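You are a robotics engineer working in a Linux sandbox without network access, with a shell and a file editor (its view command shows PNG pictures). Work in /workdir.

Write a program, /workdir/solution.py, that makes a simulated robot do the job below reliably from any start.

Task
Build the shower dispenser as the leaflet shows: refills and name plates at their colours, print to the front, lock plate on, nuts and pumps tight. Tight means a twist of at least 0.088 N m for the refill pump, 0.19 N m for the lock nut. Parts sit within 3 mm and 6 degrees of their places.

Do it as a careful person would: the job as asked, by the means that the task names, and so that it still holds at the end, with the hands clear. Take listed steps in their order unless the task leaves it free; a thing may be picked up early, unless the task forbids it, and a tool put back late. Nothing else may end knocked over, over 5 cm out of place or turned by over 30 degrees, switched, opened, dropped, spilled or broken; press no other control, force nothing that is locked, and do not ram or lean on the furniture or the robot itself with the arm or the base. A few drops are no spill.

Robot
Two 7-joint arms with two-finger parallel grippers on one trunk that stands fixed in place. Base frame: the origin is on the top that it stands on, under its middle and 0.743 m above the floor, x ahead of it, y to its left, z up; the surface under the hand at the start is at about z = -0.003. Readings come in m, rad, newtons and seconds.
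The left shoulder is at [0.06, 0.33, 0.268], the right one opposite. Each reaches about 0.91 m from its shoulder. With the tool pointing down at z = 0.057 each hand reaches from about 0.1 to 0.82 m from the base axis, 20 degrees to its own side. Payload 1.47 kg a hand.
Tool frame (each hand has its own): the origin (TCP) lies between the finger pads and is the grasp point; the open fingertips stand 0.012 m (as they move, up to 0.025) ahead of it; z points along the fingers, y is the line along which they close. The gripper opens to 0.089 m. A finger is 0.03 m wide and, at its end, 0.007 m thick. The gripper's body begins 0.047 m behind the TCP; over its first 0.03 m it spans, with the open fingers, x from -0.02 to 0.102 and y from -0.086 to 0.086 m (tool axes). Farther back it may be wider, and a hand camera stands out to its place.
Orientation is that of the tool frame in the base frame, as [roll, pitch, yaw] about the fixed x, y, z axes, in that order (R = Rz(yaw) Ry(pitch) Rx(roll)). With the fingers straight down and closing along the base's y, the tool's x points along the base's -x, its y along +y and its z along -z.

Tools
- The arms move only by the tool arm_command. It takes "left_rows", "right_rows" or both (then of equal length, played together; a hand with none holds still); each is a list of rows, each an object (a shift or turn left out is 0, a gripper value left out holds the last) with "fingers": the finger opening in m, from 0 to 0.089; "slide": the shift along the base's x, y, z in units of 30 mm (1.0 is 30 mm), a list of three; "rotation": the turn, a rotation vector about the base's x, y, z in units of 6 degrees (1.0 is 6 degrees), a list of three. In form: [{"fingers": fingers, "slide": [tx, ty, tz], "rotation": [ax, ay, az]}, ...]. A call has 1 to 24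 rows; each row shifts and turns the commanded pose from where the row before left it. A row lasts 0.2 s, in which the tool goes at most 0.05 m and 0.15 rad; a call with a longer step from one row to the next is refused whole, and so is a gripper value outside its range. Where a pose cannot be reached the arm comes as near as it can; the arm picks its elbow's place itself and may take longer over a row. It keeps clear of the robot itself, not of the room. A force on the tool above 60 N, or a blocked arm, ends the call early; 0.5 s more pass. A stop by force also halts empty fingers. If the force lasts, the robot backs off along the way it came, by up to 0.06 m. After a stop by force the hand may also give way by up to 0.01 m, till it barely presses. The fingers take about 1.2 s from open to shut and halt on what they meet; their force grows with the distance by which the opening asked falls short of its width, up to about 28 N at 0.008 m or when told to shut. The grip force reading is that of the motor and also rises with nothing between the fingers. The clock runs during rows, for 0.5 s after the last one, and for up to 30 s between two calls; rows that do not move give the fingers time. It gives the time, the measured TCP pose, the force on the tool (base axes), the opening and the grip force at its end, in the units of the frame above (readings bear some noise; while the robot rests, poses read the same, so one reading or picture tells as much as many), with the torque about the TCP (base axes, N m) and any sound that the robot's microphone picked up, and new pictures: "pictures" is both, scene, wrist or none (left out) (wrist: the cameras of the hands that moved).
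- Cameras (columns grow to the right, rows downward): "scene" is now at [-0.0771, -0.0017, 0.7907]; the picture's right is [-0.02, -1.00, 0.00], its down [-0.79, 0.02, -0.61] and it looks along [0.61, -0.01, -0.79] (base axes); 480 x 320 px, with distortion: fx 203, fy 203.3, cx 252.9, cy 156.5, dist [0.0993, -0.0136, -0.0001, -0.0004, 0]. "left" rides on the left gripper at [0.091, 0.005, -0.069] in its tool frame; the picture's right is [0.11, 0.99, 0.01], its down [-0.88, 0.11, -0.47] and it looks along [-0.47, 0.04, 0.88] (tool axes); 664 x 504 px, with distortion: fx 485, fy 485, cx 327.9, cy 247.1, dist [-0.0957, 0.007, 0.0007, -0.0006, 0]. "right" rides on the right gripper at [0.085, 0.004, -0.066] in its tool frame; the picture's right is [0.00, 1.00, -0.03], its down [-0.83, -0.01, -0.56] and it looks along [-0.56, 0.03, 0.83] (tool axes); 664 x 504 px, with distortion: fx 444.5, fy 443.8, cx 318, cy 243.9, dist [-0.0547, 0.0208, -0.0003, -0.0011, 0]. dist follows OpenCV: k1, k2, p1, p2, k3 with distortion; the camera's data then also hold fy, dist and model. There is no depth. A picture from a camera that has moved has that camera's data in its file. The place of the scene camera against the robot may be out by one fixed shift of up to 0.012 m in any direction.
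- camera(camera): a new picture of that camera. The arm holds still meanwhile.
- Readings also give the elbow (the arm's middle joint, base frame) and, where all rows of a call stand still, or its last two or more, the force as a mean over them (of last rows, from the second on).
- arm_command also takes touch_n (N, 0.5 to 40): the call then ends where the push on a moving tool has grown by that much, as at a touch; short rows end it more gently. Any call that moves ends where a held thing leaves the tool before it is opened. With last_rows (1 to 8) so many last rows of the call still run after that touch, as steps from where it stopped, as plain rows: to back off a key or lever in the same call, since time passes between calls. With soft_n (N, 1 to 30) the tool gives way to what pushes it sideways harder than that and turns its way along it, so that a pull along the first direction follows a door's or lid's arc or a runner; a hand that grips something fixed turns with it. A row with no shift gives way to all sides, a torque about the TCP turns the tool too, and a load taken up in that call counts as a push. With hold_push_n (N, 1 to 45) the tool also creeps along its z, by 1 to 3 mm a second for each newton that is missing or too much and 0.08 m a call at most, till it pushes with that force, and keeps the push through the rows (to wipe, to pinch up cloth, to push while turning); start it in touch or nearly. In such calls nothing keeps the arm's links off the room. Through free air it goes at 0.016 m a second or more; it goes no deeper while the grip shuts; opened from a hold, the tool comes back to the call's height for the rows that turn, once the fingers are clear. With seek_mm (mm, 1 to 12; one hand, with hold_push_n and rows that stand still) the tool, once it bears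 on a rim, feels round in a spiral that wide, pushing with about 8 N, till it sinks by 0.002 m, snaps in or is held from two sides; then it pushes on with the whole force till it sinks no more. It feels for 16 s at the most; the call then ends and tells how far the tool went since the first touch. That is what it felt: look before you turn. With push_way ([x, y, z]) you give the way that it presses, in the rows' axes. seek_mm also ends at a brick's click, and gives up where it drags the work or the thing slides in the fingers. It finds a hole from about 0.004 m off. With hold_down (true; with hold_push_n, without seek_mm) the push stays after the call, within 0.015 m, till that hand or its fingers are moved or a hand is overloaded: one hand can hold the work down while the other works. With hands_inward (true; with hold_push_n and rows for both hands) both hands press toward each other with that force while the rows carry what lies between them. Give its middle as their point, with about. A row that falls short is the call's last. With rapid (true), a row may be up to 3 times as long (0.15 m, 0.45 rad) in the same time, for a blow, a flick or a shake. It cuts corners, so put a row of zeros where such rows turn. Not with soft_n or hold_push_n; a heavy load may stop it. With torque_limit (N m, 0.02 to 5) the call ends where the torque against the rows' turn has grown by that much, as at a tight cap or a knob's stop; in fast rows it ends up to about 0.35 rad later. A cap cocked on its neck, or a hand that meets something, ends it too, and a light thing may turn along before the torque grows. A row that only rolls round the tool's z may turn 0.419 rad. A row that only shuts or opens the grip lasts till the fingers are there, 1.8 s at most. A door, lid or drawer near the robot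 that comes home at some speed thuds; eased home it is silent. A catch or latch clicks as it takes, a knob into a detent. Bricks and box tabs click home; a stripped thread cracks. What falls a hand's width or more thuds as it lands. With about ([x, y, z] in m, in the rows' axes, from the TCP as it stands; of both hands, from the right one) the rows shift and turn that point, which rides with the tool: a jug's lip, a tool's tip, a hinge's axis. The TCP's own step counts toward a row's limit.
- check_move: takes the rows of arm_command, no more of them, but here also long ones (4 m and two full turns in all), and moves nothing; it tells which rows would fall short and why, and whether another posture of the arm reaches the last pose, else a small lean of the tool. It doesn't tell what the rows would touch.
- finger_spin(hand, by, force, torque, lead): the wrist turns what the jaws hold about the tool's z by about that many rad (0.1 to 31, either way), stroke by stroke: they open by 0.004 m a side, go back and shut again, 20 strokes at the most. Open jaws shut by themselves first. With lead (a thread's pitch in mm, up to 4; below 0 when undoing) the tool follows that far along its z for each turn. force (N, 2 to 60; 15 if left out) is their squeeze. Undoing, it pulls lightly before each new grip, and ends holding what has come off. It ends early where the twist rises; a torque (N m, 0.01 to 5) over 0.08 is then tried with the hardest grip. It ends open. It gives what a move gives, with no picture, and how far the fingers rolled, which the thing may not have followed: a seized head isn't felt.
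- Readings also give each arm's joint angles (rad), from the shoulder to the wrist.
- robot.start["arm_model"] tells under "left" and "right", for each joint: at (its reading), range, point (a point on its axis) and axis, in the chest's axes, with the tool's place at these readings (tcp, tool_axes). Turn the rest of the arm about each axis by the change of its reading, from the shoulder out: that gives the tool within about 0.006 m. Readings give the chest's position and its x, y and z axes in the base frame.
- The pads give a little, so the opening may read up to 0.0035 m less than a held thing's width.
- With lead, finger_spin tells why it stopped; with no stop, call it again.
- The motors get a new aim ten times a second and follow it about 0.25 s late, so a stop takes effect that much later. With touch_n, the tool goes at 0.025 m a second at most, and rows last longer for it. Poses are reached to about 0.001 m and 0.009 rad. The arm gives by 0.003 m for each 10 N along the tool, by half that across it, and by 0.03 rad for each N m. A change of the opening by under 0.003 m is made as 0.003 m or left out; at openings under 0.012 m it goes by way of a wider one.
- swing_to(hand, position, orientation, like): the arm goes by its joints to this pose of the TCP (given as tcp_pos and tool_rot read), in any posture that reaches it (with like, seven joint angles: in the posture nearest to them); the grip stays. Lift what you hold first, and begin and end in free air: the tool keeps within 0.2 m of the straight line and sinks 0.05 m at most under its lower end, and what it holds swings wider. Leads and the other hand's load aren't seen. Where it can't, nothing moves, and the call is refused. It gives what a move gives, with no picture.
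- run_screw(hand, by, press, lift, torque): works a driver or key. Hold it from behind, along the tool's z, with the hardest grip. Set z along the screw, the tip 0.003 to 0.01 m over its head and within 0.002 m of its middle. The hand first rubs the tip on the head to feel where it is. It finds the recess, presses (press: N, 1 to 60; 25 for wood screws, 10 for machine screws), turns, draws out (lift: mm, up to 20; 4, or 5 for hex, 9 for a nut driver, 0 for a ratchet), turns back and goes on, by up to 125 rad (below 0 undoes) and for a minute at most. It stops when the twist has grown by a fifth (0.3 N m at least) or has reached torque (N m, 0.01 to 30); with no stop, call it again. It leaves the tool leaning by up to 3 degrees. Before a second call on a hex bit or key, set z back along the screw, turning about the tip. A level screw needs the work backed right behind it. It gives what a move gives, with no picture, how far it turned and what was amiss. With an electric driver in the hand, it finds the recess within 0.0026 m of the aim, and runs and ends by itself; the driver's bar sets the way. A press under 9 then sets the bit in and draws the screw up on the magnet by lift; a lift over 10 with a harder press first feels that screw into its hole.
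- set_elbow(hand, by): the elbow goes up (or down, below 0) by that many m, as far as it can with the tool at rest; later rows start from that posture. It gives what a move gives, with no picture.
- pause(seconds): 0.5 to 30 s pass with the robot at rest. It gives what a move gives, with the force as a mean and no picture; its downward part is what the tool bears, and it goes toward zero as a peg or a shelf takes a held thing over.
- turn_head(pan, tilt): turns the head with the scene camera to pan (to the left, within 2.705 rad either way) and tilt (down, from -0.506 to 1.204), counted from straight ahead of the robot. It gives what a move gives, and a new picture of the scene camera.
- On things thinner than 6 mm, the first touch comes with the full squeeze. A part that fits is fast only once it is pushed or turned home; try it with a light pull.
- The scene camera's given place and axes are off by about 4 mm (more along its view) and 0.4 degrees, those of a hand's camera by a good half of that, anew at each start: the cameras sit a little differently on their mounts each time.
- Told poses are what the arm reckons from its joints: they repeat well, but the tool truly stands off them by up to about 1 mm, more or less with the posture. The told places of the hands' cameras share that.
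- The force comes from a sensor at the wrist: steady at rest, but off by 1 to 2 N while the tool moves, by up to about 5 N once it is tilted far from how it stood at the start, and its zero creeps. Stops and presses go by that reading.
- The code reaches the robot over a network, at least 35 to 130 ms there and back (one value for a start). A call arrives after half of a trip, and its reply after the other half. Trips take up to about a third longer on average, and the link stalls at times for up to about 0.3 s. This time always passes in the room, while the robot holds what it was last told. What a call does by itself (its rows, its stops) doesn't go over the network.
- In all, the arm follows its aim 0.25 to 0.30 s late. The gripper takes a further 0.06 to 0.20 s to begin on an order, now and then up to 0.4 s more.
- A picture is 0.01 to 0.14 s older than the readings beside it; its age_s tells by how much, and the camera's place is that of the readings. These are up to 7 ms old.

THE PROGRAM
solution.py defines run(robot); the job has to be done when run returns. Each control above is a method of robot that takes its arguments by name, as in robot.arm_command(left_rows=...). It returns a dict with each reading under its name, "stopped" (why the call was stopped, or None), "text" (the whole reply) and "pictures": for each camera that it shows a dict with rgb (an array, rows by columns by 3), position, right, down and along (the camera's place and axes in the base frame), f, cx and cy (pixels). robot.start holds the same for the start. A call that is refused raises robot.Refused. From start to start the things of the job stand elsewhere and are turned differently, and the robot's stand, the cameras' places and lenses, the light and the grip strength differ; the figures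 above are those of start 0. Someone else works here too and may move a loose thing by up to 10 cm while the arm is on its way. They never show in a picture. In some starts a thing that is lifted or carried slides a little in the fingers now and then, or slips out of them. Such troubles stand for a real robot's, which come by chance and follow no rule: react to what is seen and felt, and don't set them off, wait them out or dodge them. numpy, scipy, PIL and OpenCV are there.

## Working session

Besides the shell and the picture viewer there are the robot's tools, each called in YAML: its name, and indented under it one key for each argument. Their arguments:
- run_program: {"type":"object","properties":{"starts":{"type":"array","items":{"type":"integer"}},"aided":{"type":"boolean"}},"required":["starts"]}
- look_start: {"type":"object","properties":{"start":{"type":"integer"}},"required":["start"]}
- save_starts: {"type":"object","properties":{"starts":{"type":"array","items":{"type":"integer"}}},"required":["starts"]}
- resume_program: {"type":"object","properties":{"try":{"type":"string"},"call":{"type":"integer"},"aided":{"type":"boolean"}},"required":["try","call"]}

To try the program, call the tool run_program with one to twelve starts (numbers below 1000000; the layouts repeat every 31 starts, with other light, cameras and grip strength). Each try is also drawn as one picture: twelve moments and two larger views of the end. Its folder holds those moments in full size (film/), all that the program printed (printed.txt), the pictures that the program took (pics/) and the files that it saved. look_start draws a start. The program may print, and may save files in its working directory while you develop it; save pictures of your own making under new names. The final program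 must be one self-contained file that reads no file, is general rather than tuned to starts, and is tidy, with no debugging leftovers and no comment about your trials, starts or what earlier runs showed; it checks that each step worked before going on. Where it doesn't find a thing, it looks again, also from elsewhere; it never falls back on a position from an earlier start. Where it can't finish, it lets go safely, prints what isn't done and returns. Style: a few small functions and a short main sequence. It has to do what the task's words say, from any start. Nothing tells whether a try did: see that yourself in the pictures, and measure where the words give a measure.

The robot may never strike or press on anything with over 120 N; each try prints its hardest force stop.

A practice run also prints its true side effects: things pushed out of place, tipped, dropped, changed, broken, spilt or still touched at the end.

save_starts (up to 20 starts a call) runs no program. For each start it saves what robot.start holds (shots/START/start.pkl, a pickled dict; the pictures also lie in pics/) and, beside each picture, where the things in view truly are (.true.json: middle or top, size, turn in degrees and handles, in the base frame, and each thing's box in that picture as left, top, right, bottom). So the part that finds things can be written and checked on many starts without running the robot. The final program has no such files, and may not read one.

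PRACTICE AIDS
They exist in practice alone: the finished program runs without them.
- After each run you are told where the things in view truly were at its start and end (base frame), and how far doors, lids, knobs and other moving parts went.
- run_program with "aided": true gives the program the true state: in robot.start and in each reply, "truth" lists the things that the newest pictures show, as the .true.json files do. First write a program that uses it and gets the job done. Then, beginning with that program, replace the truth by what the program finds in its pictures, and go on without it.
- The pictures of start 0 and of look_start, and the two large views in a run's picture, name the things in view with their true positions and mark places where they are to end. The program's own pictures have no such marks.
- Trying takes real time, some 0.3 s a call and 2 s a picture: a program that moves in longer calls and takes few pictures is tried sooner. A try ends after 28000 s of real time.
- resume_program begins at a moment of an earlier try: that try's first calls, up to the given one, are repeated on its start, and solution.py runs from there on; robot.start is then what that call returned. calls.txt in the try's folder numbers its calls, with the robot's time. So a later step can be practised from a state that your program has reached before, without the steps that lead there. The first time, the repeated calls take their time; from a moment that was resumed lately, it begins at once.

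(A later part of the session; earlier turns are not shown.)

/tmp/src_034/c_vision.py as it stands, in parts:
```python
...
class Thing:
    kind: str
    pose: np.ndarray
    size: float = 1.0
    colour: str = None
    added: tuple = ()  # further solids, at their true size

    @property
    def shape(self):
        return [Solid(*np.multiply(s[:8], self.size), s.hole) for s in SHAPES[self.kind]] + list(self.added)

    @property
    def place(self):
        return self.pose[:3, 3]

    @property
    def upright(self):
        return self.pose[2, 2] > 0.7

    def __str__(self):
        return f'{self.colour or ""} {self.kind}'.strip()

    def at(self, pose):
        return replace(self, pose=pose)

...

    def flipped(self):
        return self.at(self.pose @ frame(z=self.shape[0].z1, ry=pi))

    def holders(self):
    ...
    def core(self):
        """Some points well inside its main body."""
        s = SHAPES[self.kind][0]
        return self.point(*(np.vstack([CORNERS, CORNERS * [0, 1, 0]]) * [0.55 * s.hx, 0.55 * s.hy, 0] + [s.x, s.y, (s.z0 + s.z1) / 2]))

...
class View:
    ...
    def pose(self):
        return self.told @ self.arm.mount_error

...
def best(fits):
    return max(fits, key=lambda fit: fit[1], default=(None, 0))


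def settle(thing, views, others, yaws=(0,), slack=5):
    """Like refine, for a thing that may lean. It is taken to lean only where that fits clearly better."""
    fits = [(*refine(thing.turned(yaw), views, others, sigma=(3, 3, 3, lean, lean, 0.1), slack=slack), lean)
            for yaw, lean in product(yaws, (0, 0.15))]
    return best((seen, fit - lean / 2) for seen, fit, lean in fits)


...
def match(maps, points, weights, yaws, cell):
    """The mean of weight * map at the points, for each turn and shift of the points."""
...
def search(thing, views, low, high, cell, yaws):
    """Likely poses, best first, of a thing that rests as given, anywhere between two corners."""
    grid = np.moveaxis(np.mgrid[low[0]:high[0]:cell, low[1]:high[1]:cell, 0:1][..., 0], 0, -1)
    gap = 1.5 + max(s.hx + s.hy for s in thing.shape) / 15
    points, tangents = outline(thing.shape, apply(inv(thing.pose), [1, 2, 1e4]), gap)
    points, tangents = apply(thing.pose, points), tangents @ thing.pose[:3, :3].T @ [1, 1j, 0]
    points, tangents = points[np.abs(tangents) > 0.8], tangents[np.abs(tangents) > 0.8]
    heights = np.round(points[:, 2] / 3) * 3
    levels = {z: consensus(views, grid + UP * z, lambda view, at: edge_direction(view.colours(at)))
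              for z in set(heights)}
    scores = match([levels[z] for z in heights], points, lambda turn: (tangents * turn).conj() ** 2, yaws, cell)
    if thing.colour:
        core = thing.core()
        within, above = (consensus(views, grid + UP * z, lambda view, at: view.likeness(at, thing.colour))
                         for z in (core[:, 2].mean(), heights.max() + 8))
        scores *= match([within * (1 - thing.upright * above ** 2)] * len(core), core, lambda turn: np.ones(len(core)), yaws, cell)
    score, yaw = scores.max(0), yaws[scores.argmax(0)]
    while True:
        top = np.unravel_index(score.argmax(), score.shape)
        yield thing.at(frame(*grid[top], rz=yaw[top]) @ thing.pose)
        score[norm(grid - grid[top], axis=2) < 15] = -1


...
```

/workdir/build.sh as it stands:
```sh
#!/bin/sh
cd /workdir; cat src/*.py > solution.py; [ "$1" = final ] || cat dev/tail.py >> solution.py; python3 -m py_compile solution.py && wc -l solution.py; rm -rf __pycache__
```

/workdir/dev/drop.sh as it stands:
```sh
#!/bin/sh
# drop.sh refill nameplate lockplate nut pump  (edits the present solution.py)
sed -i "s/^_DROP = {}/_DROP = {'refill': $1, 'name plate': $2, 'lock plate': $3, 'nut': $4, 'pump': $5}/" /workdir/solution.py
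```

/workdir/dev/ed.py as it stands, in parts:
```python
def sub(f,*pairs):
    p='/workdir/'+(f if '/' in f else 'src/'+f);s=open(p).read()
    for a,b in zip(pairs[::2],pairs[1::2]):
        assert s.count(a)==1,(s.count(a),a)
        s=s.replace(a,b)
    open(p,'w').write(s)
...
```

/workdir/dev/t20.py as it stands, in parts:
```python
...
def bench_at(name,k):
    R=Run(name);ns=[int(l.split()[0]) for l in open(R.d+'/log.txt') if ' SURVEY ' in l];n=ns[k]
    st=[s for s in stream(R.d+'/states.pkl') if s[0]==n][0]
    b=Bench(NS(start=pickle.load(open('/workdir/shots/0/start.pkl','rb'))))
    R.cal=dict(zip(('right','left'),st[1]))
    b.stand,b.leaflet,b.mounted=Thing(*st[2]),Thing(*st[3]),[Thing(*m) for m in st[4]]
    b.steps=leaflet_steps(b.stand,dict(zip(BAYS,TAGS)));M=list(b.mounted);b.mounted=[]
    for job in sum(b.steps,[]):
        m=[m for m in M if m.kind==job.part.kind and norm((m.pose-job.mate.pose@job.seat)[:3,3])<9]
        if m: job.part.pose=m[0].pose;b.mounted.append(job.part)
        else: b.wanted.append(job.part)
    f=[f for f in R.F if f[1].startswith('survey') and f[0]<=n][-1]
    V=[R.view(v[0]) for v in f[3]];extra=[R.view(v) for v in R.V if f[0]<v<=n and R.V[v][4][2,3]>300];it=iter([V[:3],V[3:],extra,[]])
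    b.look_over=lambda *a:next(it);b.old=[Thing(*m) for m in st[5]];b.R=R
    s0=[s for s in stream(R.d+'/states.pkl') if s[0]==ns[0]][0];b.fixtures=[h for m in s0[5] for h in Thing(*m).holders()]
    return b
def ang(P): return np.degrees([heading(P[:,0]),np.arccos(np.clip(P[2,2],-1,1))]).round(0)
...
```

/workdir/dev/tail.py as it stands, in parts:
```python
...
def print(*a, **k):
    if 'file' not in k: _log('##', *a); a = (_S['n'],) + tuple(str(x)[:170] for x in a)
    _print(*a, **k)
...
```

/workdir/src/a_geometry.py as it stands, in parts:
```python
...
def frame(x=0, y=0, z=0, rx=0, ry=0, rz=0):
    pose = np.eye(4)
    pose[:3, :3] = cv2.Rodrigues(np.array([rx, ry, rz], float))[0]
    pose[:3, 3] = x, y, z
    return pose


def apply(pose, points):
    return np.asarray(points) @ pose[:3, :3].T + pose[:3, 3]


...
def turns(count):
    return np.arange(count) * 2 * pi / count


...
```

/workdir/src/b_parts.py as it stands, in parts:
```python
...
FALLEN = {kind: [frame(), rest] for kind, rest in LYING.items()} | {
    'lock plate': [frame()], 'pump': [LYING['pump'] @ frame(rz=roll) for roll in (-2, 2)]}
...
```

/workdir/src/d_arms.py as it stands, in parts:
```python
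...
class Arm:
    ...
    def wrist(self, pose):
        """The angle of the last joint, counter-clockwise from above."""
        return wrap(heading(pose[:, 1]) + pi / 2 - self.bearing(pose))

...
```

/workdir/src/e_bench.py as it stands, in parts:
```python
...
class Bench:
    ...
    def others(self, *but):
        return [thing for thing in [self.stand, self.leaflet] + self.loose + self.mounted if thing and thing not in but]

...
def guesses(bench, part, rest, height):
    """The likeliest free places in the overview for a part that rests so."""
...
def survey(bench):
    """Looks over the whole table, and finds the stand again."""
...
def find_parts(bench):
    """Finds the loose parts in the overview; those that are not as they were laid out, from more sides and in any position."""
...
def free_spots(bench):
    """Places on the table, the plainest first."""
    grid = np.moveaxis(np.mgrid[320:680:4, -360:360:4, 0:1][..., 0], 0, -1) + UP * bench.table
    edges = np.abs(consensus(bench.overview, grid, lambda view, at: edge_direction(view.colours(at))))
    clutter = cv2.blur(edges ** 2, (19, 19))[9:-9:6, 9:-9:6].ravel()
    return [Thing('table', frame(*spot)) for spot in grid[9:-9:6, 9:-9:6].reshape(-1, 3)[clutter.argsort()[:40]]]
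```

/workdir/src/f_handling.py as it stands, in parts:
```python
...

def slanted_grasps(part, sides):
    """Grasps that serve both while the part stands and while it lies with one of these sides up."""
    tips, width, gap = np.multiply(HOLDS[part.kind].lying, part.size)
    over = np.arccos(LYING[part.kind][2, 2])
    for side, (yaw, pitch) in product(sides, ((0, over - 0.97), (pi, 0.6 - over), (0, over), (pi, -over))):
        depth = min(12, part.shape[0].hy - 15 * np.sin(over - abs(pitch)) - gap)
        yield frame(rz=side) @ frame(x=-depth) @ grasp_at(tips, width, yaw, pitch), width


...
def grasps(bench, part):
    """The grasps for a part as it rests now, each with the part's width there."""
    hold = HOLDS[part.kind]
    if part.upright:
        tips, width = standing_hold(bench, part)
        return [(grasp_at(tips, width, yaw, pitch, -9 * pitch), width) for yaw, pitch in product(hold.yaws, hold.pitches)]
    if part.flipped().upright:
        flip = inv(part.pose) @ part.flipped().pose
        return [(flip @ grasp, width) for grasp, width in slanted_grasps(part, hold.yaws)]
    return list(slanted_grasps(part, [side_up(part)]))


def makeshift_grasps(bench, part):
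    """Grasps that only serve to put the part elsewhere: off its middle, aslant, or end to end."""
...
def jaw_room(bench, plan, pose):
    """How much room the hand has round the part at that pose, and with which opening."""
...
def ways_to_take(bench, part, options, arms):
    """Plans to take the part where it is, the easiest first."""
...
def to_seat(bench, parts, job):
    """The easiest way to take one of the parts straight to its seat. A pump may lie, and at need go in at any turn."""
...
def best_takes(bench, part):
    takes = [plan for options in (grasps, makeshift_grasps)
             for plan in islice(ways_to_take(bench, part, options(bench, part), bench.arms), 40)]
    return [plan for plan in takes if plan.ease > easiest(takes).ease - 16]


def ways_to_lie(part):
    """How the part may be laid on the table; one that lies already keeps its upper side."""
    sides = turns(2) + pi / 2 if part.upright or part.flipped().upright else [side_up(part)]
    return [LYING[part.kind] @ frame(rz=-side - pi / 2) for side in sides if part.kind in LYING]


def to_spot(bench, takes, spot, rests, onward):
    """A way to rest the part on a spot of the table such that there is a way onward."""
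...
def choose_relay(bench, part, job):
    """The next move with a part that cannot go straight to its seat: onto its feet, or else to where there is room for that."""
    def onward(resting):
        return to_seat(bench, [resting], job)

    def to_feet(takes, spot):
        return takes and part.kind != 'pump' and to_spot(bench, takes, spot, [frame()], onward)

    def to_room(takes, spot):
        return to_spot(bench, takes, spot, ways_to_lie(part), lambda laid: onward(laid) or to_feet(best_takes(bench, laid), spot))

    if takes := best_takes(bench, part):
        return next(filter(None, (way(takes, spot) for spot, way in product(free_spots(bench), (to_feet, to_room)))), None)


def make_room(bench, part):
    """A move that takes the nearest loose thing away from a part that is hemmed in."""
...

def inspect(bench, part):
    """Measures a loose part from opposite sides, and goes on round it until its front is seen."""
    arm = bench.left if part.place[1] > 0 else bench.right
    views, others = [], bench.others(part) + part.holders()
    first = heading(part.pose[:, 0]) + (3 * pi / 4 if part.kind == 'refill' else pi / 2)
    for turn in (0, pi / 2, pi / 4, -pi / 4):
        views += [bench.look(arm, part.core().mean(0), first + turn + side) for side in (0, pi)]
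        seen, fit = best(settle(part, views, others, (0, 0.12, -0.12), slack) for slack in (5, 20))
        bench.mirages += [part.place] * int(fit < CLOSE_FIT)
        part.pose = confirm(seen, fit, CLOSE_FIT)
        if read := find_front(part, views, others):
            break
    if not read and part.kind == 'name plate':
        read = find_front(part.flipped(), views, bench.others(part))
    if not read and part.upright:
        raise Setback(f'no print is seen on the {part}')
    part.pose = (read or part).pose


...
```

```bash
cd /workdir && PYTHONPATH=dev python3 -B - <<'E'
from ed import *
f='f_handling.py'
sub('c_vision.py',"""    def flipped(self):
        return self.at(self.pose @ frame(z=self.shape[0].z1, ry=pi))
""","""    def flipped(self):
        return self.at(self.pose @ self.flip)
""","""    def __str__(self):""","""    @property
    def inverted(self):
        return self.pose[2, 2] < -0.7

    @property
    def flip(self):
        return frame(z=self.shape[0].z1, ry=pi)

    def __str__(self):""")
sub(f,"def slanted_grasps(part, sides):","def slanted_grasps(part, sides, deeper=0):",
"np.sin(over - abs(pitch)) - gap)","np.sin(over - abs(pitch)) - gap + deeper)",
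"""    if part.flipped().upright:
        flip = inv(part.pose) @ part.flipped().pose
        return [(flip @ grasp, width) for grasp, width in slanted_grasps(part, hold.yaws)]
""","""    if part.inverted:
        return [(part.flip @ grasp, width) for grasp, width in slanted_grasps(part, hold.yaws, 1.2 * part.shape[0].z0)]
""","""    if part.flipped().upright:
        return []
""","""    if part.inverted:
        return [(part.flip @ grasp, width) for grasp, width in makeshift_grasps(bench, part.flipped())]
""","if part.upright or part.flipped().upright else","if part.upright or part.inverted else",
"""    if takes := best_takes(bench, part):
        return next(filter(None, (way(takes, spot) for spot, way in product(free_spots(bench), (to_feet, to_room)))), None)
""","""    def to_open(takes, spot):
        return to_spot(bench, takes, spot, [part.flip] * int(part.inverted),
                       lambda laid: next(ways_to_take(bench, laid, grasps(bench, laid), bench.arms), None))

    if takes := best_takes(bench, part):
        moves = [*product(spots := free_spots(bench), (to_feet, to_room)), *product(spots, [to_open])]
        return next(filter(None, (way(takes, spot) for spot, way in moves)), None)
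""","""def inspect(bench, part):""","""def find_rest(part, views, others):
    \"\"\"The part as close pictures show it, and how well it fits. A nut may turn out to rest on its face or its rim.\"\"\"
    seen, fit = best(settle(part, views, others, (0, 0.12, -0.12), slack) for slack in (5, 20))
    if part.kind != 'nut':
        return seen, fit
    middle = seen.core().mean(0)
    fits = [settle(seen.at(frame(*middle, rx=tilt) @ frame(*-apply(inv(seen.pose), middle))), views, others, turns(count))
            for tilt, count in ((0, 3), (pi / 2, 12), (pi, 3))]
    return best((nut, fit + 0.1 * nut.inverted) for nut, fit in fits)


def inspect(bench, part):""","        seen, fit = best(settle(part, views, others, (0, 0.12, -0.12), slack) for slack in (5, 20))\n        bench","        seen, fit = find_rest(part, views, others)\n        bench")
sub(f,"""    fits = [settle(seen.at(frame(*middle, rx=tilt) @ frame(*-apply(inv(seen.pose), middle))), views, others, turns(count))
            for tilt, count in ((0, 3), (pi / 2, 12), (pi, 3))]
""","""    centred = frame(*-apply(inv(seen.pose), middle))
    fits = [settle(seen.at(frame(*middle, rz=yaw) @ frame(rx=tilt) @ centred), views, others)
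            for tilt, count in ((0, 3), (pi / 2, 12), (pi, 3)) for yaw in turns(count)]
""")
E
./build.sh; grep -n "flipped()" src/*.py | cut -c1-140; cd dev; sed -i 's/b.fixtures=\[h for m in s0\[5\] for h in Thing(\*m).holders()\]/b.fixtures=fixtures_under([Thing(*m) for m in s0[5]])/' t20.py; cat > t41.py <<'E'
from t20 import *
import rv
def show(b,p):
    if not p: return print('  None')
    print('  ',p.arm.name,p.part,p.part.place.round(),ang(p.part.pose),'to',(p.mate.pose@p.seat)[:3,3].round(),ang(p.mate.pose@p.seat),[(round(float(jaw_room(b,p,P)[0]),1),'%.1f'%p.arm.wrist(P@p.grasp),ang(P@p.grasp).tolist()) for P in (p.part.pose,p.mate.pose@p.seat)])
rv.inspect=lambda *a:None
for a in sys.argv[1:]:
    name,k,n=a.split(':');b=bench_at(name,int(k));survey(b);find_parts(b)
    job=[j for j in b.steps[3] if j.part in b.wanted][0];F=b.R.at(int(n))[0]
    print(a,[(t.place.round().tolist(),ang(t.pose).tolist()) for t in b.loose if t.kind=='nut'])
    part=min((t for t in b.loose if t.kind=='nut'),key=lambda t:norm(t.place-F.thing.place))
    s,fit=find_rest(part,F.views,F.others);part.pose=s.pose;print('  rest',s.place.round(1),ang(s.pose),'%.2f'%fit,'table %.1f'%b.table)
    for _ in range(5):
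        t0=time.time()
        if p:=to_seat(b,[part],job): show(b,p);break
        p=choose_relay(b,part,job) or make_room(b,part);show(b,p);print('  %.0fs'%(time.time()-t0),flush=True)
        if not p: break
        p.part.pose=p.mate.pose@p.seat
E
timeout 560 python3 -B t41.py 040_10:1:388 040_5:2:404 > /tmp/o1 2>&1 & timeout 560 python3 -B t41.py 040_12:2:513 > /tmp/o2 2>&1; wait; cat /tmp/o1 /tmp/o2
```

```text
1549 solution.py
src/f_handling.py:58:        return [(part.flip @ grasp, width) for grasp, width in makeshift_grasps(bench, part.flipped())]
src/f_handling.py:254:        read = find_front(part.flipped(), views, bench.others(part))
040_10:1:388 [([533.0, 266.0, 1.0], [0.0, 0.0]), ([293.0, -477.0, 13.0], [-0.0, 0.0])]
  rest [531.9 264.8  20.9] [120. 176.] 0.68 table -2.1
   left brass nut [532. 265.  21.] [120. 176.] to [ 380. -300.   13.] [135. 180.] [(10.1, '-1.6', [-91.0, 162.0]), (12.0, '-0.2', [-75.0, 163.0])]
  14s
   right brass nut [ 380. -300.   13.] [135. 180.] to [ 524. -300.   11.] [ 0. 90.] [(12.0, '-1.7', [-120.0, 146.0]), (12.0, '2.0', [111.0, 123.0])]
  234s
   right brass nut [ 524. -300.   11.] [ 0. 90.] to [ 380. -300.   -2.] [-90.   0.] [(12.0, '1.2', [90.0, 146.0]), (12.0, '-0.3', [-0.0, 124.0])]
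  21s
   right brass nut [ 380. -300.   -2.] [-90.   0.] to [470. -78. 129.] [55.  0.] [(12.0, '-1.7', [-90.0, 180.0]), (12.0, '0.4', [55.0, 180.0])]
040_5:2:404 [([506.0, 204.0, -3.0], [0.0, 0.0]), ([479.0, 207.0, -7.0], [-0.0, 0.0])]
  rest [478.8 207.3  11.7] [  0. 180.] 0.95 table -5.9
   left brass nut [479. 207.  12.] [  0. 180.] to [ 620. -108.    8.] [-45. 180.] [(3.5, '-0.7', [-45.0, 146.0]), (12.0, '-1.1', [-90.0, 146.0])]
  18s
   left brass nut [ 620. -108.    8.] [-45. 180.] to [620. -60.   7.] [180.  90.] [(12.0, '1.5', [60.0, 146.0]), (6.1, '-1.3', [-69.0, 123.0])]
  29s
   right brass nut [620. -60.   7.] [180.  90.] to [ 620. -108.   -6.] [0. 0.] [(12.0, '1.5', [90.0, 124.0]), (12.0, '-1.7', [-90.0, 146.0])]
  16s
   right brass nut [ 620. -108.   -6.] [0. 0.] to [532.  20. 113.] [-110.    0.] [(12.0, '-0.4', [0.0, 180.0]), (12.0, '-2.6', [-110.0, 180.0])]
040_12:2:513 [([383.0, 17.0, -12.0], [-0.0, 0.0])]
  rest [382.4  17.8   5.2] [120. 180.] 0.97 table -7.5
   left brass nut [382.  18.   5.] [120. 180.] to [620. -60.   5.] [45. 90.] [(4.6, '1.0', [30.0, 146.0]), (12.0, '-0.3', [-45.0, 124.0])]
  17s
   right brass nut [620. -60.   5.] [45. 90.] to [596.  36.  -8.] [90.  0.] [(12.0, '-1.0', [-45.0, 146.0]), (8.5, '-0.9', [-0.0, 124.0])]
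  35s
   left brass nut [596.  36.  -8.] [90.  0.] to [408. -49. 110.] [-138.    0.] [(12.0, '-2.4', [-165.0, 180.0]), (12.0, '0.2', [-33.0, 180.0])]
```

```bash
cd /workdir && PYTHONPATH=dev python3 -B - <<'E'
from ed import *
sub('f_handling.py',"    return best((nut, fit + 0.1 * nut.inverted) for nut, fit in fits)\n","    return max(fits, key=lambda fit: fit[1] + 0.1 * fit[0].inverted)\n")
sub('c_vision.py',"""        scores *= match([within * (1 - thing.upright * above ** 2)] * len(core), core, lambda turn: np.ones(len(core)), yaws, cell)
""","""        around = cv2.blur(within, (int(3 * np.ptp(points[:, :2]) / cell),) * 2)
        alone = within * (1 - thing.upright * above ** 2) * (1 - around) ** 2
        scores *= match([alone] * len(core), core, lambda turn: np.ones(len(core)), yaws, cell)
""")
E
./build.sh; cd dev; cat > t42.py <<'E'
from t20 import *
import rv
b=bench_at('040_10',1);survey(b);find_parts(b);print([(t.place.round().tolist(),ang(t.pose).tolist()) for t in b.loose if t.kind=='nut'])
part=b.loose.pop()
for rest in FALLEN['nut']:
  for g in guesses(b,part,rest,2):
    s,f=settle(g,b.overview,b.others());print(g.place.round(),ang(g.pose),s.place.round(),ang(s.pose),'%.2f'%f)
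E
python3 -B t42.py > /tmp/o1 2>&1 & timeout 570 python3 -B t20.py 034_62 034_63 034_65 034_66 034_67 034_68 034_69 034_70 034_80 034_88 034_104 034_62:1 034_62:2 > /tmp/o2 2>&1; wait; cat /tmp/o1 /tmp/o2
```

```text
1551 solution.py
[([533.0, 266.0, 1.0], [-0.0, 0.0]), ([308.0, 91.0, 10.0], [14.0, 90.0])]
[308. 100.   0.] [0. 0.] [306. 102.  -3.] [-0.  0.] 0.49
[ 286. -502.    0.] [0. 0.] [ 288. -504.    2.] [0. 0.] 0.48
[ 364. -410.    0.] [0. 0.] [ 362. -412.   -4.] [-0.  0.] 0.46
[ 294. -550.    0.] [0. 0.] [ 297. -549.   -2.] [0. 0.] 0.32
[718. 378.   0.] [0. 0.] [720. 378.  -0.] [-0.  0.] 0.10
[708. 250.   0.] [0. 0.] [710. 248.  -2.] [0. 0.] 0.10
[ 296. -554.   14.] [70. 90.] [ 298. -554.   14.] [71. 90.] 0.57
[308.  90.  14.] [14. 90.] [308.  91.  10.] [14. 90.] 0.85
[ 278. -548.   14.] [-109.   90.] [ 279. -548.   14.] [-109.   90.] 0.58
[322. 102.  14.] [98. 90.] [317. 105.  11.] [96. 90.] 0.53
[286. 104.  14.] [-109.   90.] [287. 103.   7.] [-112.   90.] 0.51
[ 284. -534.   14.] [-109.   90.] [ 284. -534.   14.] [-109.   90.] 0.47
```

```bash
cd /workdir/dev; pgrep -af t20.py; timeout 560 python3 -u -B t20.py 034_62 034_63 034_65 034_66 034_67 034_62:1 > /tmp/o1 2>&1 & cd /workdir/dev; timeout 560 python3 -u -B t20.py 034_68 034_69 034_70 034_80 034_88 034_104 034_62:2 > /tmp/o2 2>&1; wait; cat /tmp/o1 /tmp/o2
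```

```text
034_62 12 of 12 42s max shift 0.9
034_63 12 of 12 43s max shift 1.1
   pump 0.68 [609. 161.  52.] [63.  0.] True
   pump 0.66 [530. 159.  51.] [91.  0.] True
034_65 12 of 12 42s max shift 0.4
034_66 12 of 12 42s max shift 0.8
   pump 0.70 [409. 148.  49.] [128.   0.] True
   pump 0.66 [490. 154.  49.] [144.   0.] True
034_67 12 of 12 42s max shift 0.3
   purple name plate 0.05 [502. 166.   2.] [2. 0.] False
   purple name plate 0.73 [463.  28.  25.] [78.  0.] True
034_62:1 8 of 8 50s max shift 177.1
   pump 0.68 [474. 241.  52.] [85.  0.] True
034_68 12 of 12 42s max shift 0.5
034_69 12 of 12 43s max shift 0.6
034_70 12 of 12 43s max shift 0.4
   pump 0.67 [448. 135.  52.] [94.  0.] True
034_80 12 of 12 41s max shift 0.1
   pump 0.68 [640. 226.  58.] [95.  0.] True
034_88 12 of 12 42s max shift 1.2
   orange name plate 0.58 [ 539. -225.    2.] [88.  0.] False
   orange name plate 0.64 [ 539. -225.    1.] [87.  0.] True
034_104 12 of 12 72s max shift 3.2
034_62:2 6 of 6 25s max shift 0.6
```

```bash
cd /workdir && rm -rf /tmp/src_042 && cp -r src /tmp/src_042 && ./build.sh && sh dev/drop.sh 0 0 0 1 1 && grep -n "^_DROP" solution.py
```

```text
1551 solution.py
1518:_DROP = {'refill': 0, 'name plate': 0, 'lock plate': 0, 'nut': 1, 'pump': 1}
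```

run_program:
  starts: [5,7,8,10,12,14]

```text
start 5: the program ran to its end; ended at 1871 s after 800 calls; force stops 0; side effects: triple nut1 on the floor; picture: runs/042_start5/film.png
truly, at the start (base frame, m): dispenser stand middle [0.488, -0.062, 0.058], turned -110.0 degrees; shampoo refill middle [0.376, -0.324, 0.055], turned 26.0 degrees; shampoo plate middle [0.448, -0.248, 0.013], turned 96.0 degrees; conditioner refill middle [0.47, -0.337, 0.055], turned 99.0 degrees; conditioner plate middle [0.54, -0.255, 0.013], turned -91.0 degrees; body wash refill middle [0.53, -0.329, 0.055], turned -170.0 degrees; body wash plate middle [0.39, -0.254, 0.013], turned 93.0 degrees; lock plate middle [0.485, 0.27, 0.012], turned -5.0 degrees; lock nut middle [0.506, 0.203, 0.005], turned 44.0 degrees; lock nut middle [0.447, 0.226, 0.005], turned -14.0 degrees; refill pump middle [0.574, 0.155, 0.044], turned 92.0 degrees; refill pump middle [0.494, 0.152, 0.044], turned 61.0 degrees; refill pump middle [0.412, 0.15, 0.044], turned 126.0 degrees; pump tray middle [0.488, 0.209, 0.027], turned 92.0 degrees; bottle tray middle [0.459, -0.301, 0.001], turned 89.0 degrees; shower dispenser leaflet middle [0.183, 0.014, 0.127], turned 89.0 degrees
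truly, at the end (base frame, m): dispenser stand middle [0.487, -0.062, 0.058], turned -111.0 degrees; shampoo refill middle [0.519, -0.016, 0.064], turned -110.0 degrees; shampoo plate middle [0.47, 0.001, 0.022], turned -111.0 degrees; conditioner refill middle [0.5, -0.067, 0.064], turned -110.0 degrees; conditioner plate middle [0.452, -0.049, 0.022], turned -111.0 degrees; body wash refill middle [0.481, -0.117, 0.064], turned -111.0 degrees; body wash plate middle [0.433, -0.1, 0.022], turned -110.0 degrees; lock plate middle [0.5, -0.067, 0.104], turned 69.0 degrees; lock nut middle [0.467, -0.155, 0.114], turned -150.0 degrees; refill pump middle [0.574, 0.155, 0.044], turned 92.0 degrees; refill pump middle [0.494, 0.152, 0.044], turned 61.0 degrees; refill pump middle [0.412, 0.15, 0.044], turned 126.0 degrees; yellow t-shirt middle [0.281, -0.519, 0.026], its own corners (two of the hem, then the upper outer ends) [[0.283, -0.439, -0.005], [0.285, -0.512, -0.005], [0.178, -0.559, -0.005], [0.362, -0.47, -0.005]], the middle of its top edge [0.251, -0.6, -0.001], 20% lying open; bottle tray middle [0.459, -0.301, 0.001], turned 89.0 degrees; shower dispenser leaflet middle [0.183, 0.014, 0.127], turned 89.0 degrees
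320 Once more, as the brass nut slipped out of the fingers.
508 Once more, as the brass nut slipped out of the fingers.
554 Once more, as the brass nut is not where it was expected.
598 Once more, as the brass nut is not where it was expected.
635 Once more, as no brass nut is to be seen.
673 Once more, as no brass nut is to be seen.
711 Once more, as no brass nut is to be seen.
756 Once more, as the brass nut is not where it was expected.
800 Stopped, as the brass nut is not where it was expected. Not fitted: brass nut, pump, pump, pump.
800 clock 1870.7 cpu 631

start 7: the program ran to its end; ended at 2012 s after 862 calls; force stops 0; side effects: none; picture: runs/042_start7/film.png
truly, at the start (base frame, m): dispenser stand middle [0.538, 0.059, 0.07], turned 3.0 degrees; shampoo refill middle [0.596, -0.204, 0.066], turned 130.0 degrees; shampoo plate middle [0.59, -0.107, 0.02], turned 92.0 degrees; conditioner refill middle [0.428, -0.232, 0.066], turned -1.0 degrees; conditioner plate middle [0.49, -0.135, 0.02], turned 100.0 degrees; body wash refill middle [0.524, -0.245, 0.066], turned 42.0 degrees; body wash plate middle [0.44, -0.149, 0.02], turned -81.0 degrees; lock plate middle [0.563, 0.408, 0.019], turned 161.0 degrees; lock nut middle [0.614, 0.322, 0.012], turned 143.0 degrees; lock nut middle [0.509, 0.328, 0.012], turned 122.0 degrees; refill pump middle [0.635, 0.269, 0.055], turned 93.0 degrees; refill pump middle [0.548, 0.282, 0.055], turned 81.0 degrees; refill pump middle [0.462, 0.296, 0.055], turned 71.0 degrees; bottle tray middle [0.521, -0.186, 0.007], turned 97.0 degrees; shower dispenser leaflet middle [0.213, 0.045, 0.132], turned 86.0 degrees; pump tray middle [0.554, 0.344, 0.036], turned 81.0 degrees
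truly, at the end (base frame, m): dispenser stand middle [0.538, 0.059, 0.07], turned 4.0 degrees; shampoo refill middle [0.479, 0.07, 0.076], turned 3.0 degrees; shampoo plate middle [0.482, 0.015, 0.031], turned 3.0 degrees; conditioner refill middle [0.538, 0.074, 0.076], turned 3.0 degrees; conditioner plate middle [0.541, 0.018, 0.031], turned 4.0 degrees; body wash refill middle [0.595, 0.076, 0.076], turned 4.0 degrees; body wash plate middle [0.6, 0.022, 0.031], turned 4.0 degrees; lock plate middle [0.537, 0.073, 0.12], turned 3.0 degrees; lock nut middle [0.639, 0.08, 0.13], turned -4.0 degrees; lock nut middle [0.525, -0.21, 0.012], turned 120.0 degrees; refill pump middle [0.635, 0.269, 0.055], turned 93.0 degrees; refill pump middle [0.548, 0.282, 0.055], turned 81.0 degrees; refill pump middle [0.462, 0.296, 0.055], turned 71.0 degrees
408 Once more, as the brass nut slipped out of the fingers.
491 Once more, as it found no way there; nothing moved.
495 Once more, as it found no way there; nothing moved.
498 Once more, as it found no way there; nothing moved.
555 Once more, as stopped in row 8 (right hand): the force on the tool changed by as much as was asked; the commanded pose now lies on the row's line, as far along as the too
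616 Once more, as stopped in row 8 (right hand): the force on the tool changed by as much as was asked; the commanded pose now lies on the row's line, as far along as the too
671 Once more, as the brass nut slipped out of the fingers.
727 Once more, as stopped in row 8 (right hand): the force on the tool changed by as much as was asked; the commanded pose now lies on the row's line, as far along as the too
791 Once more, as stopped in row 8 (right hand): the force on the tool changed by as much as was asked; the commanded pose now lies on the row's line, as far along as the too
852 Stopped, as stopped in row 8 (right hand): the force on the tool changed by as much as was asked; the commanded pose now lies on the row's line, as far along as the tool 
862 clock 2012.2 cpu 1424

start 8: the program ran to its end; ended at 2041 s after 998 calls; force stops 0; side effects: none; picture: runs/042_start8/film.png
truly, at the start (base frame, m): dispenser stand middle [0.544, -0.003, 0.061], turned -169.0 degrees; shampoo refill middle [0.4, -0.304, 0.057], turned 98.0 degrees; shampoo plate middle [0.59, -0.185, 0.013], turned 90.0 degrees; conditioner refill middle [0.584, -0.304, 0.057], turned -174.0 degrees; conditioner plate middle [0.4, -0.193, 0.013], turned 101.0 degrees; body wash refill middle [0.517, -0.279, 0.057], turned 154.0 degrees; body wash plate middle [0.487, -0.181, 0.013], turned 95.0 degrees; lock plate middle [0.47, 0.353, 0.011], turned -172.0 degrees; lock nut middle [0.489, 0.297, 0.004], turned 136.0 degrees; lock nut middle [0.413, 0.298, 0.004], turned -159.0 degrees; refill pump middle [0.551, 0.22, 0.046], turned 89.0 degrees; refill pump middle [0.465, 0.222, 0.046], turned 89.0 degrees; refill pump middle [0.38, 0.224, 0.046], turned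 89.0 degrees; bottle tray middle [0.504, -0.235, -0.001], turned 90.0 degrees; shower dispenser leaflet middle [0.183, -0.009, 0.125], turned 89.0 degrees; pump tray middle [0.463, 0.282, 0.028], turned 89.0 degrees
truly, at the end (base frame, m): dispenser stand middle [0.544, -0.002, 0.061], turned -169.0 degrees; shampoo refill middle [0.603, -0.006, 0.067], turned -169.0 degrees; conditioner refill middle [0.547, -0.016, 0.067], turned -169.0 degrees; body wash refill middle [0.491, -0.026, 0.067], turned -169.0 degrees; lock plate middle [0.547, -0.016, 0.109], turned 11.0 degrees; lock nut middle [0.449, -0.036, 0.12], turned 68.0 degrees; refill pump middle [0.546, -0.013, 0.11], turned -174.0 degrees; refill pump middle [0.602, -0.003, 0.11], turned -172.0 degrees; refill pump middle [0.491, -0.023, 0.11], turned -166.0 degrees
428 Once more, as the brass nut slipped out of the fingers.
636 Once more, as the pump slipped out of the fingers.
996 The dispenser is built.
998 clock 2041.2 cpu 381

start 10: the program ran to its end; ended at 2241 s after 943 calls; force stops 0; side effects: none; picture: runs/042_start10/film.png
truly, at the start (base frame, m): dispenser stand middle [0.541, -0.001, 0.068], turned 54.0 degrees; shampoo refill middle [0.371, -0.279, 0.064], turned 66.0 degrees; shampoo plate middle [0.446, -0.192, 0.018], turned 84.0 degrees; conditioner refill middle [0.433, -0.303, 0.064], turned -126.0 degrees; conditioner plate middle [0.533, -0.201, 0.018], turned -90.0 degrees; body wash refill middle [0.553, -0.305, 0.064], turned -7.0 degrees; body wash plate middle [0.383, -0.181, 0.018], turned -92.0 degrees; lock plate middle [0.472, 0.349, 0.016], turned -160.0 degrees; lock nut middle [0.533, 0.267, 0.009], turned -172.0 degrees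; lock nut middle [0.451, 0.243, 0.009], turned -122.0 degrees; refill pump middle [0.606, 0.25, 0.053], turned 117.0 degrees; refill pump middle [0.522, 0.222, 0.053], turned 94.0 degrees; refill pump middle [0.437, 0.194, 0.053], turned 141.0 degrees; pump tray middle [0.499, 0.28, 0.033], turned 108.0 degrees; shower dispenser leaflet middle [0.19, 0.072, 0.13], turned 86.0 degrees; bottle tray middle [0.451, -0.251, 0.004], turned 85.0 degrees
truly, at the end (base frame, m): dispenser stand middle [0.541, -0.001, 0.068], turned 54.0 degrees; shampoo refill middle [0.495, -0.04, 0.074], turned 54.0 degrees; shampoo plate middle [0.54, -0.075, 0.028], turned 54.0 degrees; conditioner refill middle [0.529, 0.008, 0.074], turned 55.0 degrees; conditioner plate middle [0.574, -0.026, 0.028], turned 54.0 degrees; body wash refill middle [0.563, 0.056, 0.074], turned 55.0 degrees; body wash plate middle [0.61, 0.023, 0.028], turned 54.0 degrees; lock plate middle [0.529, 0.007, 0.118], turned 54.0 degrees; lock nut middle [0.589, 0.091, 0.129], turned -177.0 degrees; lock nut middle [0.454, 0.075, 0.008], turned -94.0 degrees; refill pump middle [0.606, 0.25, 0.053], turned 117.0 degrees; refill pump middle [0.522, 0.222, 0.053], turned 94.0 degrees; refill pump middle [0.437, 0.195, 0.053], turned 141.0 degrees
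336 Once more, as the brass nut slipped out of the fingers.
381 Once more, as the brass nut is not where it was expected.
434 Once more, as the brass nut is not where it was expected.
470 Once more, as the brass nut is not where it was expected.
607 Once more, as the brass nut is not where it was expected.
654 Once more, as the brass nut is not where it was expected.
700 Once more, as the brass nut is not where it was expected.
746 Once more, as the brass nut is not where it was expected.
799 Once more, as the brass nut is not where it was expected.
846 Once more, as the brass nut is not where it was expected.
896 Once more, as the brass nut is not where it was expected.
941 Stopped, as the brass nut is not where it was expected. Not fitted: brass nut, pump, pump, pump.
943 clock 2241.4 cpu 1116

start 12: the program ran to its end; ended at 2120 s after 1061 calls; force stops 0; side effects: none; picture: runs/042_start12/film.png
truly, at the start (base frame, m): dispenser stand middle [0.478, -0.11, 0.055], turned -33.0 degrees; shampoo refill middle [0.583, -0.366, 0.051], turned 131.0 degrees; shampoo plate middle [0.413, -0.25, 0.01], turned -101.0 degrees; conditioner refill middle [0.47, -0.382, 0.051], turned 16.0 degrees; conditioner plate middle [0.519, -0.272, 0.01], turned 78.0 degrees; body wash refill middle [0.394, -0.349, 0.051], turned -126.0 degrees; body wash plate middle [0.569, -0.282, 0.01], turned 90.0 degrees; lock plate middle [0.519, 0.258, 0.009], turned 9.0 degrees; lock nut middle [0.539, 0.186, 0.002], turned 133.0 degrees; lock nut middle [0.47, 0.2, 0.002], turned 68.0 degrees; refill pump middle [0.612, 0.14, 0.041], turned 93.0 degrees; refill pump middle [0.533, 0.136, 0.041], turned 93.0 degrees; refill pump middle [0.454, 0.132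, 0.041], turned 93.0 degrees; shower dispenser leaflet middle [0.203, 0.037, 0.124], turned 93.0 degrees; bottle tray middle [0.496, -0.324, -0.002], turned 77.0 degrees; pump tray middle [0.527, 0.192, 0.024], turned 93.0 degrees
truly, at the end (base frame, m): dispenser stand middle [0.477, -0.111, 0.055], turned -32.0 degrees; shampoo refill middle [0.439, -0.072, 0.06], turned -32.0 degrees; shampoo plate middle [0.412, -0.115, 0.019], turned -32.0 degrees; conditioner refill middle [0.483, -0.1, 0.06], turned -33.0 degrees; conditioner plate middle [0.457, -0.143, 0.019], turned -32.0 degrees; body wash refill middle [0.528, -0.129, 0.06], turned -33.0 degrees; body wash plate middle [0.502, -0.172, 0.019], turned -32.0 degrees; lock plate middle [0.483, -0.1, 0.1], turned -33.0 degrees; lock nut middle [0.405, -0.051, 0.109], turned 13.0 degrees; refill pump middle [0.438, -0.074, 0.101], turned -35.0 degrees; refill pump middle [0.481, -0.103, 0.101], turned -36.0 degrees; refill pump middle [0.526, -0.131, 0.101], turned -32.0 degrees
442 Once more, as the brass nut slipped out of the fingers.
874 Once more, as the pump slipped out of the fingers.
999 Once more, as the jaws did not close on the pump.
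1059 The dispenser is built.
1061 clock 2120.0 cpu 344

start 14: the program ran to its end; ended at 2548 s after 1078 calls; force stops 0; side effects: none; picture: runs/042_start14/film.png
truly, at the start (base frame, m): dispenser stand middle [0.543, 0.017, 0.065], turned -21.0 degrees; shampoo refill middle [0.441, -0.302, 0.061], turned 43.0 degrees; shampoo plate middle [0.541, -0.19, 0.015], turned 87.0 degrees; conditioner refill middle [0.628, -0.289, 0.061], turned 12.0 degrees; conditioner plate middle [0.608, -0.19, 0.015], turned -85.0 degrees; body wash refill middle [0.55, -0.274, 0.061], turned -101.0 degrees; body wash plate middle [0.426, -0.194, 0.015], turned -85.0 degrees; lock plate middle [0.474, 0.341, 0.014], turned -179.0 degrees; lock nut middle [0.497, 0.274, 0.006], turned -10.0 degrees; lock nut middle [0.401, 0.271, 0.006], turned -151.0 degrees; refill pump middle [0.569, 0.21, 0.05], turned 91.0 degrees; refill pump middle [0.48, 0.208, 0.05], turned 82.0 degrees; refill pump middle [0.391, 0.208, 0.05], turned 132.0 degrees; shower dispenser leaflet middle [0.19, 0.006, 0.127], turned 89.0 degrees; pump tray middle [0.476, 0.271, 0.031], turned 91.0 degrees; bottle tray middle [0.533, -0.233, 0.002], turned 95.0 degrees
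truly, at the end (base frame, m): dispenser stand middle [0.543, 0.017, 0.065], turned -21.0 degrees; shampoo refill middle [0.492, 0.051, 0.072], turned -20.0 degrees; shampoo plate middle [0.472, -0.001, 0.026], turned -21.0 degrees; conditioner refill middle [0.548, 0.031, 0.072], turned -21.0 degrees; conditioner plate middle [0.528, -0.022, 0.026], turned -20.0 degrees; body wash refill middle [0.603, 0.009, 0.072], turned -21.0 degrees; body wash plate middle [0.584, -0.043, 0.026], turned -21.0 degrees; lock plate middle [0.548, 0.031, 0.116], turned 159.0 degrees; lock nut middle [0.645, -0.006, 0.127], turned -167.0 degrees; lock nut middle [0.501, -0.273, 0.006], turned 30.0 degrees; refill pump middle [0.569, 0.213, 0.05], turned 91.0 degrees; refill pump middle [0.48, 0.209, 0.05], turned 82.0 degrees; refill pump middle [0.391, 0.208, 0.05], turned 132.0 degrees
421 Once more, as the brass nut slipped out of the fingers.
467 Once more, as the brass nut slipped out of the fingers.
512 Once more, as something is in the way to the brass nut.
556 Once more, as something is in the way to the brass nut.
651 Once more, as stopped in row 8 (right hand): the force on the tool changed by as much as was asked; the commanded pose now lies on the row's line, as far along as the too
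710 Once more, as the brass nut slipped out of the fingers.
763 Once more, as stopped in row 8 (right hand): the force on the tool changed by as much as was asked; the commanded pose now lies on the row's line, as far along as the too
824 Once more, as stopped in row 8 (right hand): the force on the tool changed by as much as was asked; the commanded pose now lies on the row's line, as far along as the too
885 Once more, as stopped in row 8 (right hand): the force on the tool changed by as much as was asked; the commanded pose now lies on the row's line, as far along as the too
946 Once more, as stopped in row 8 (right hand): the force on the tool changed by as much as was asked; the commanded pose now lies on the row's line, as far along as the too
1007 Once more, as stopped in row 8 (right hand): the force on the tool changed by as much as was asked; the commanded pose now lies on the row's line, as far along as the too
1068 Stopped, as stopped in row 8 (right hand): the force on the tool changed by as much as was asked; the commanded pose now lies on the row's line, as far along as the tool 
1078 clock 2547.5 cpu 1168
```

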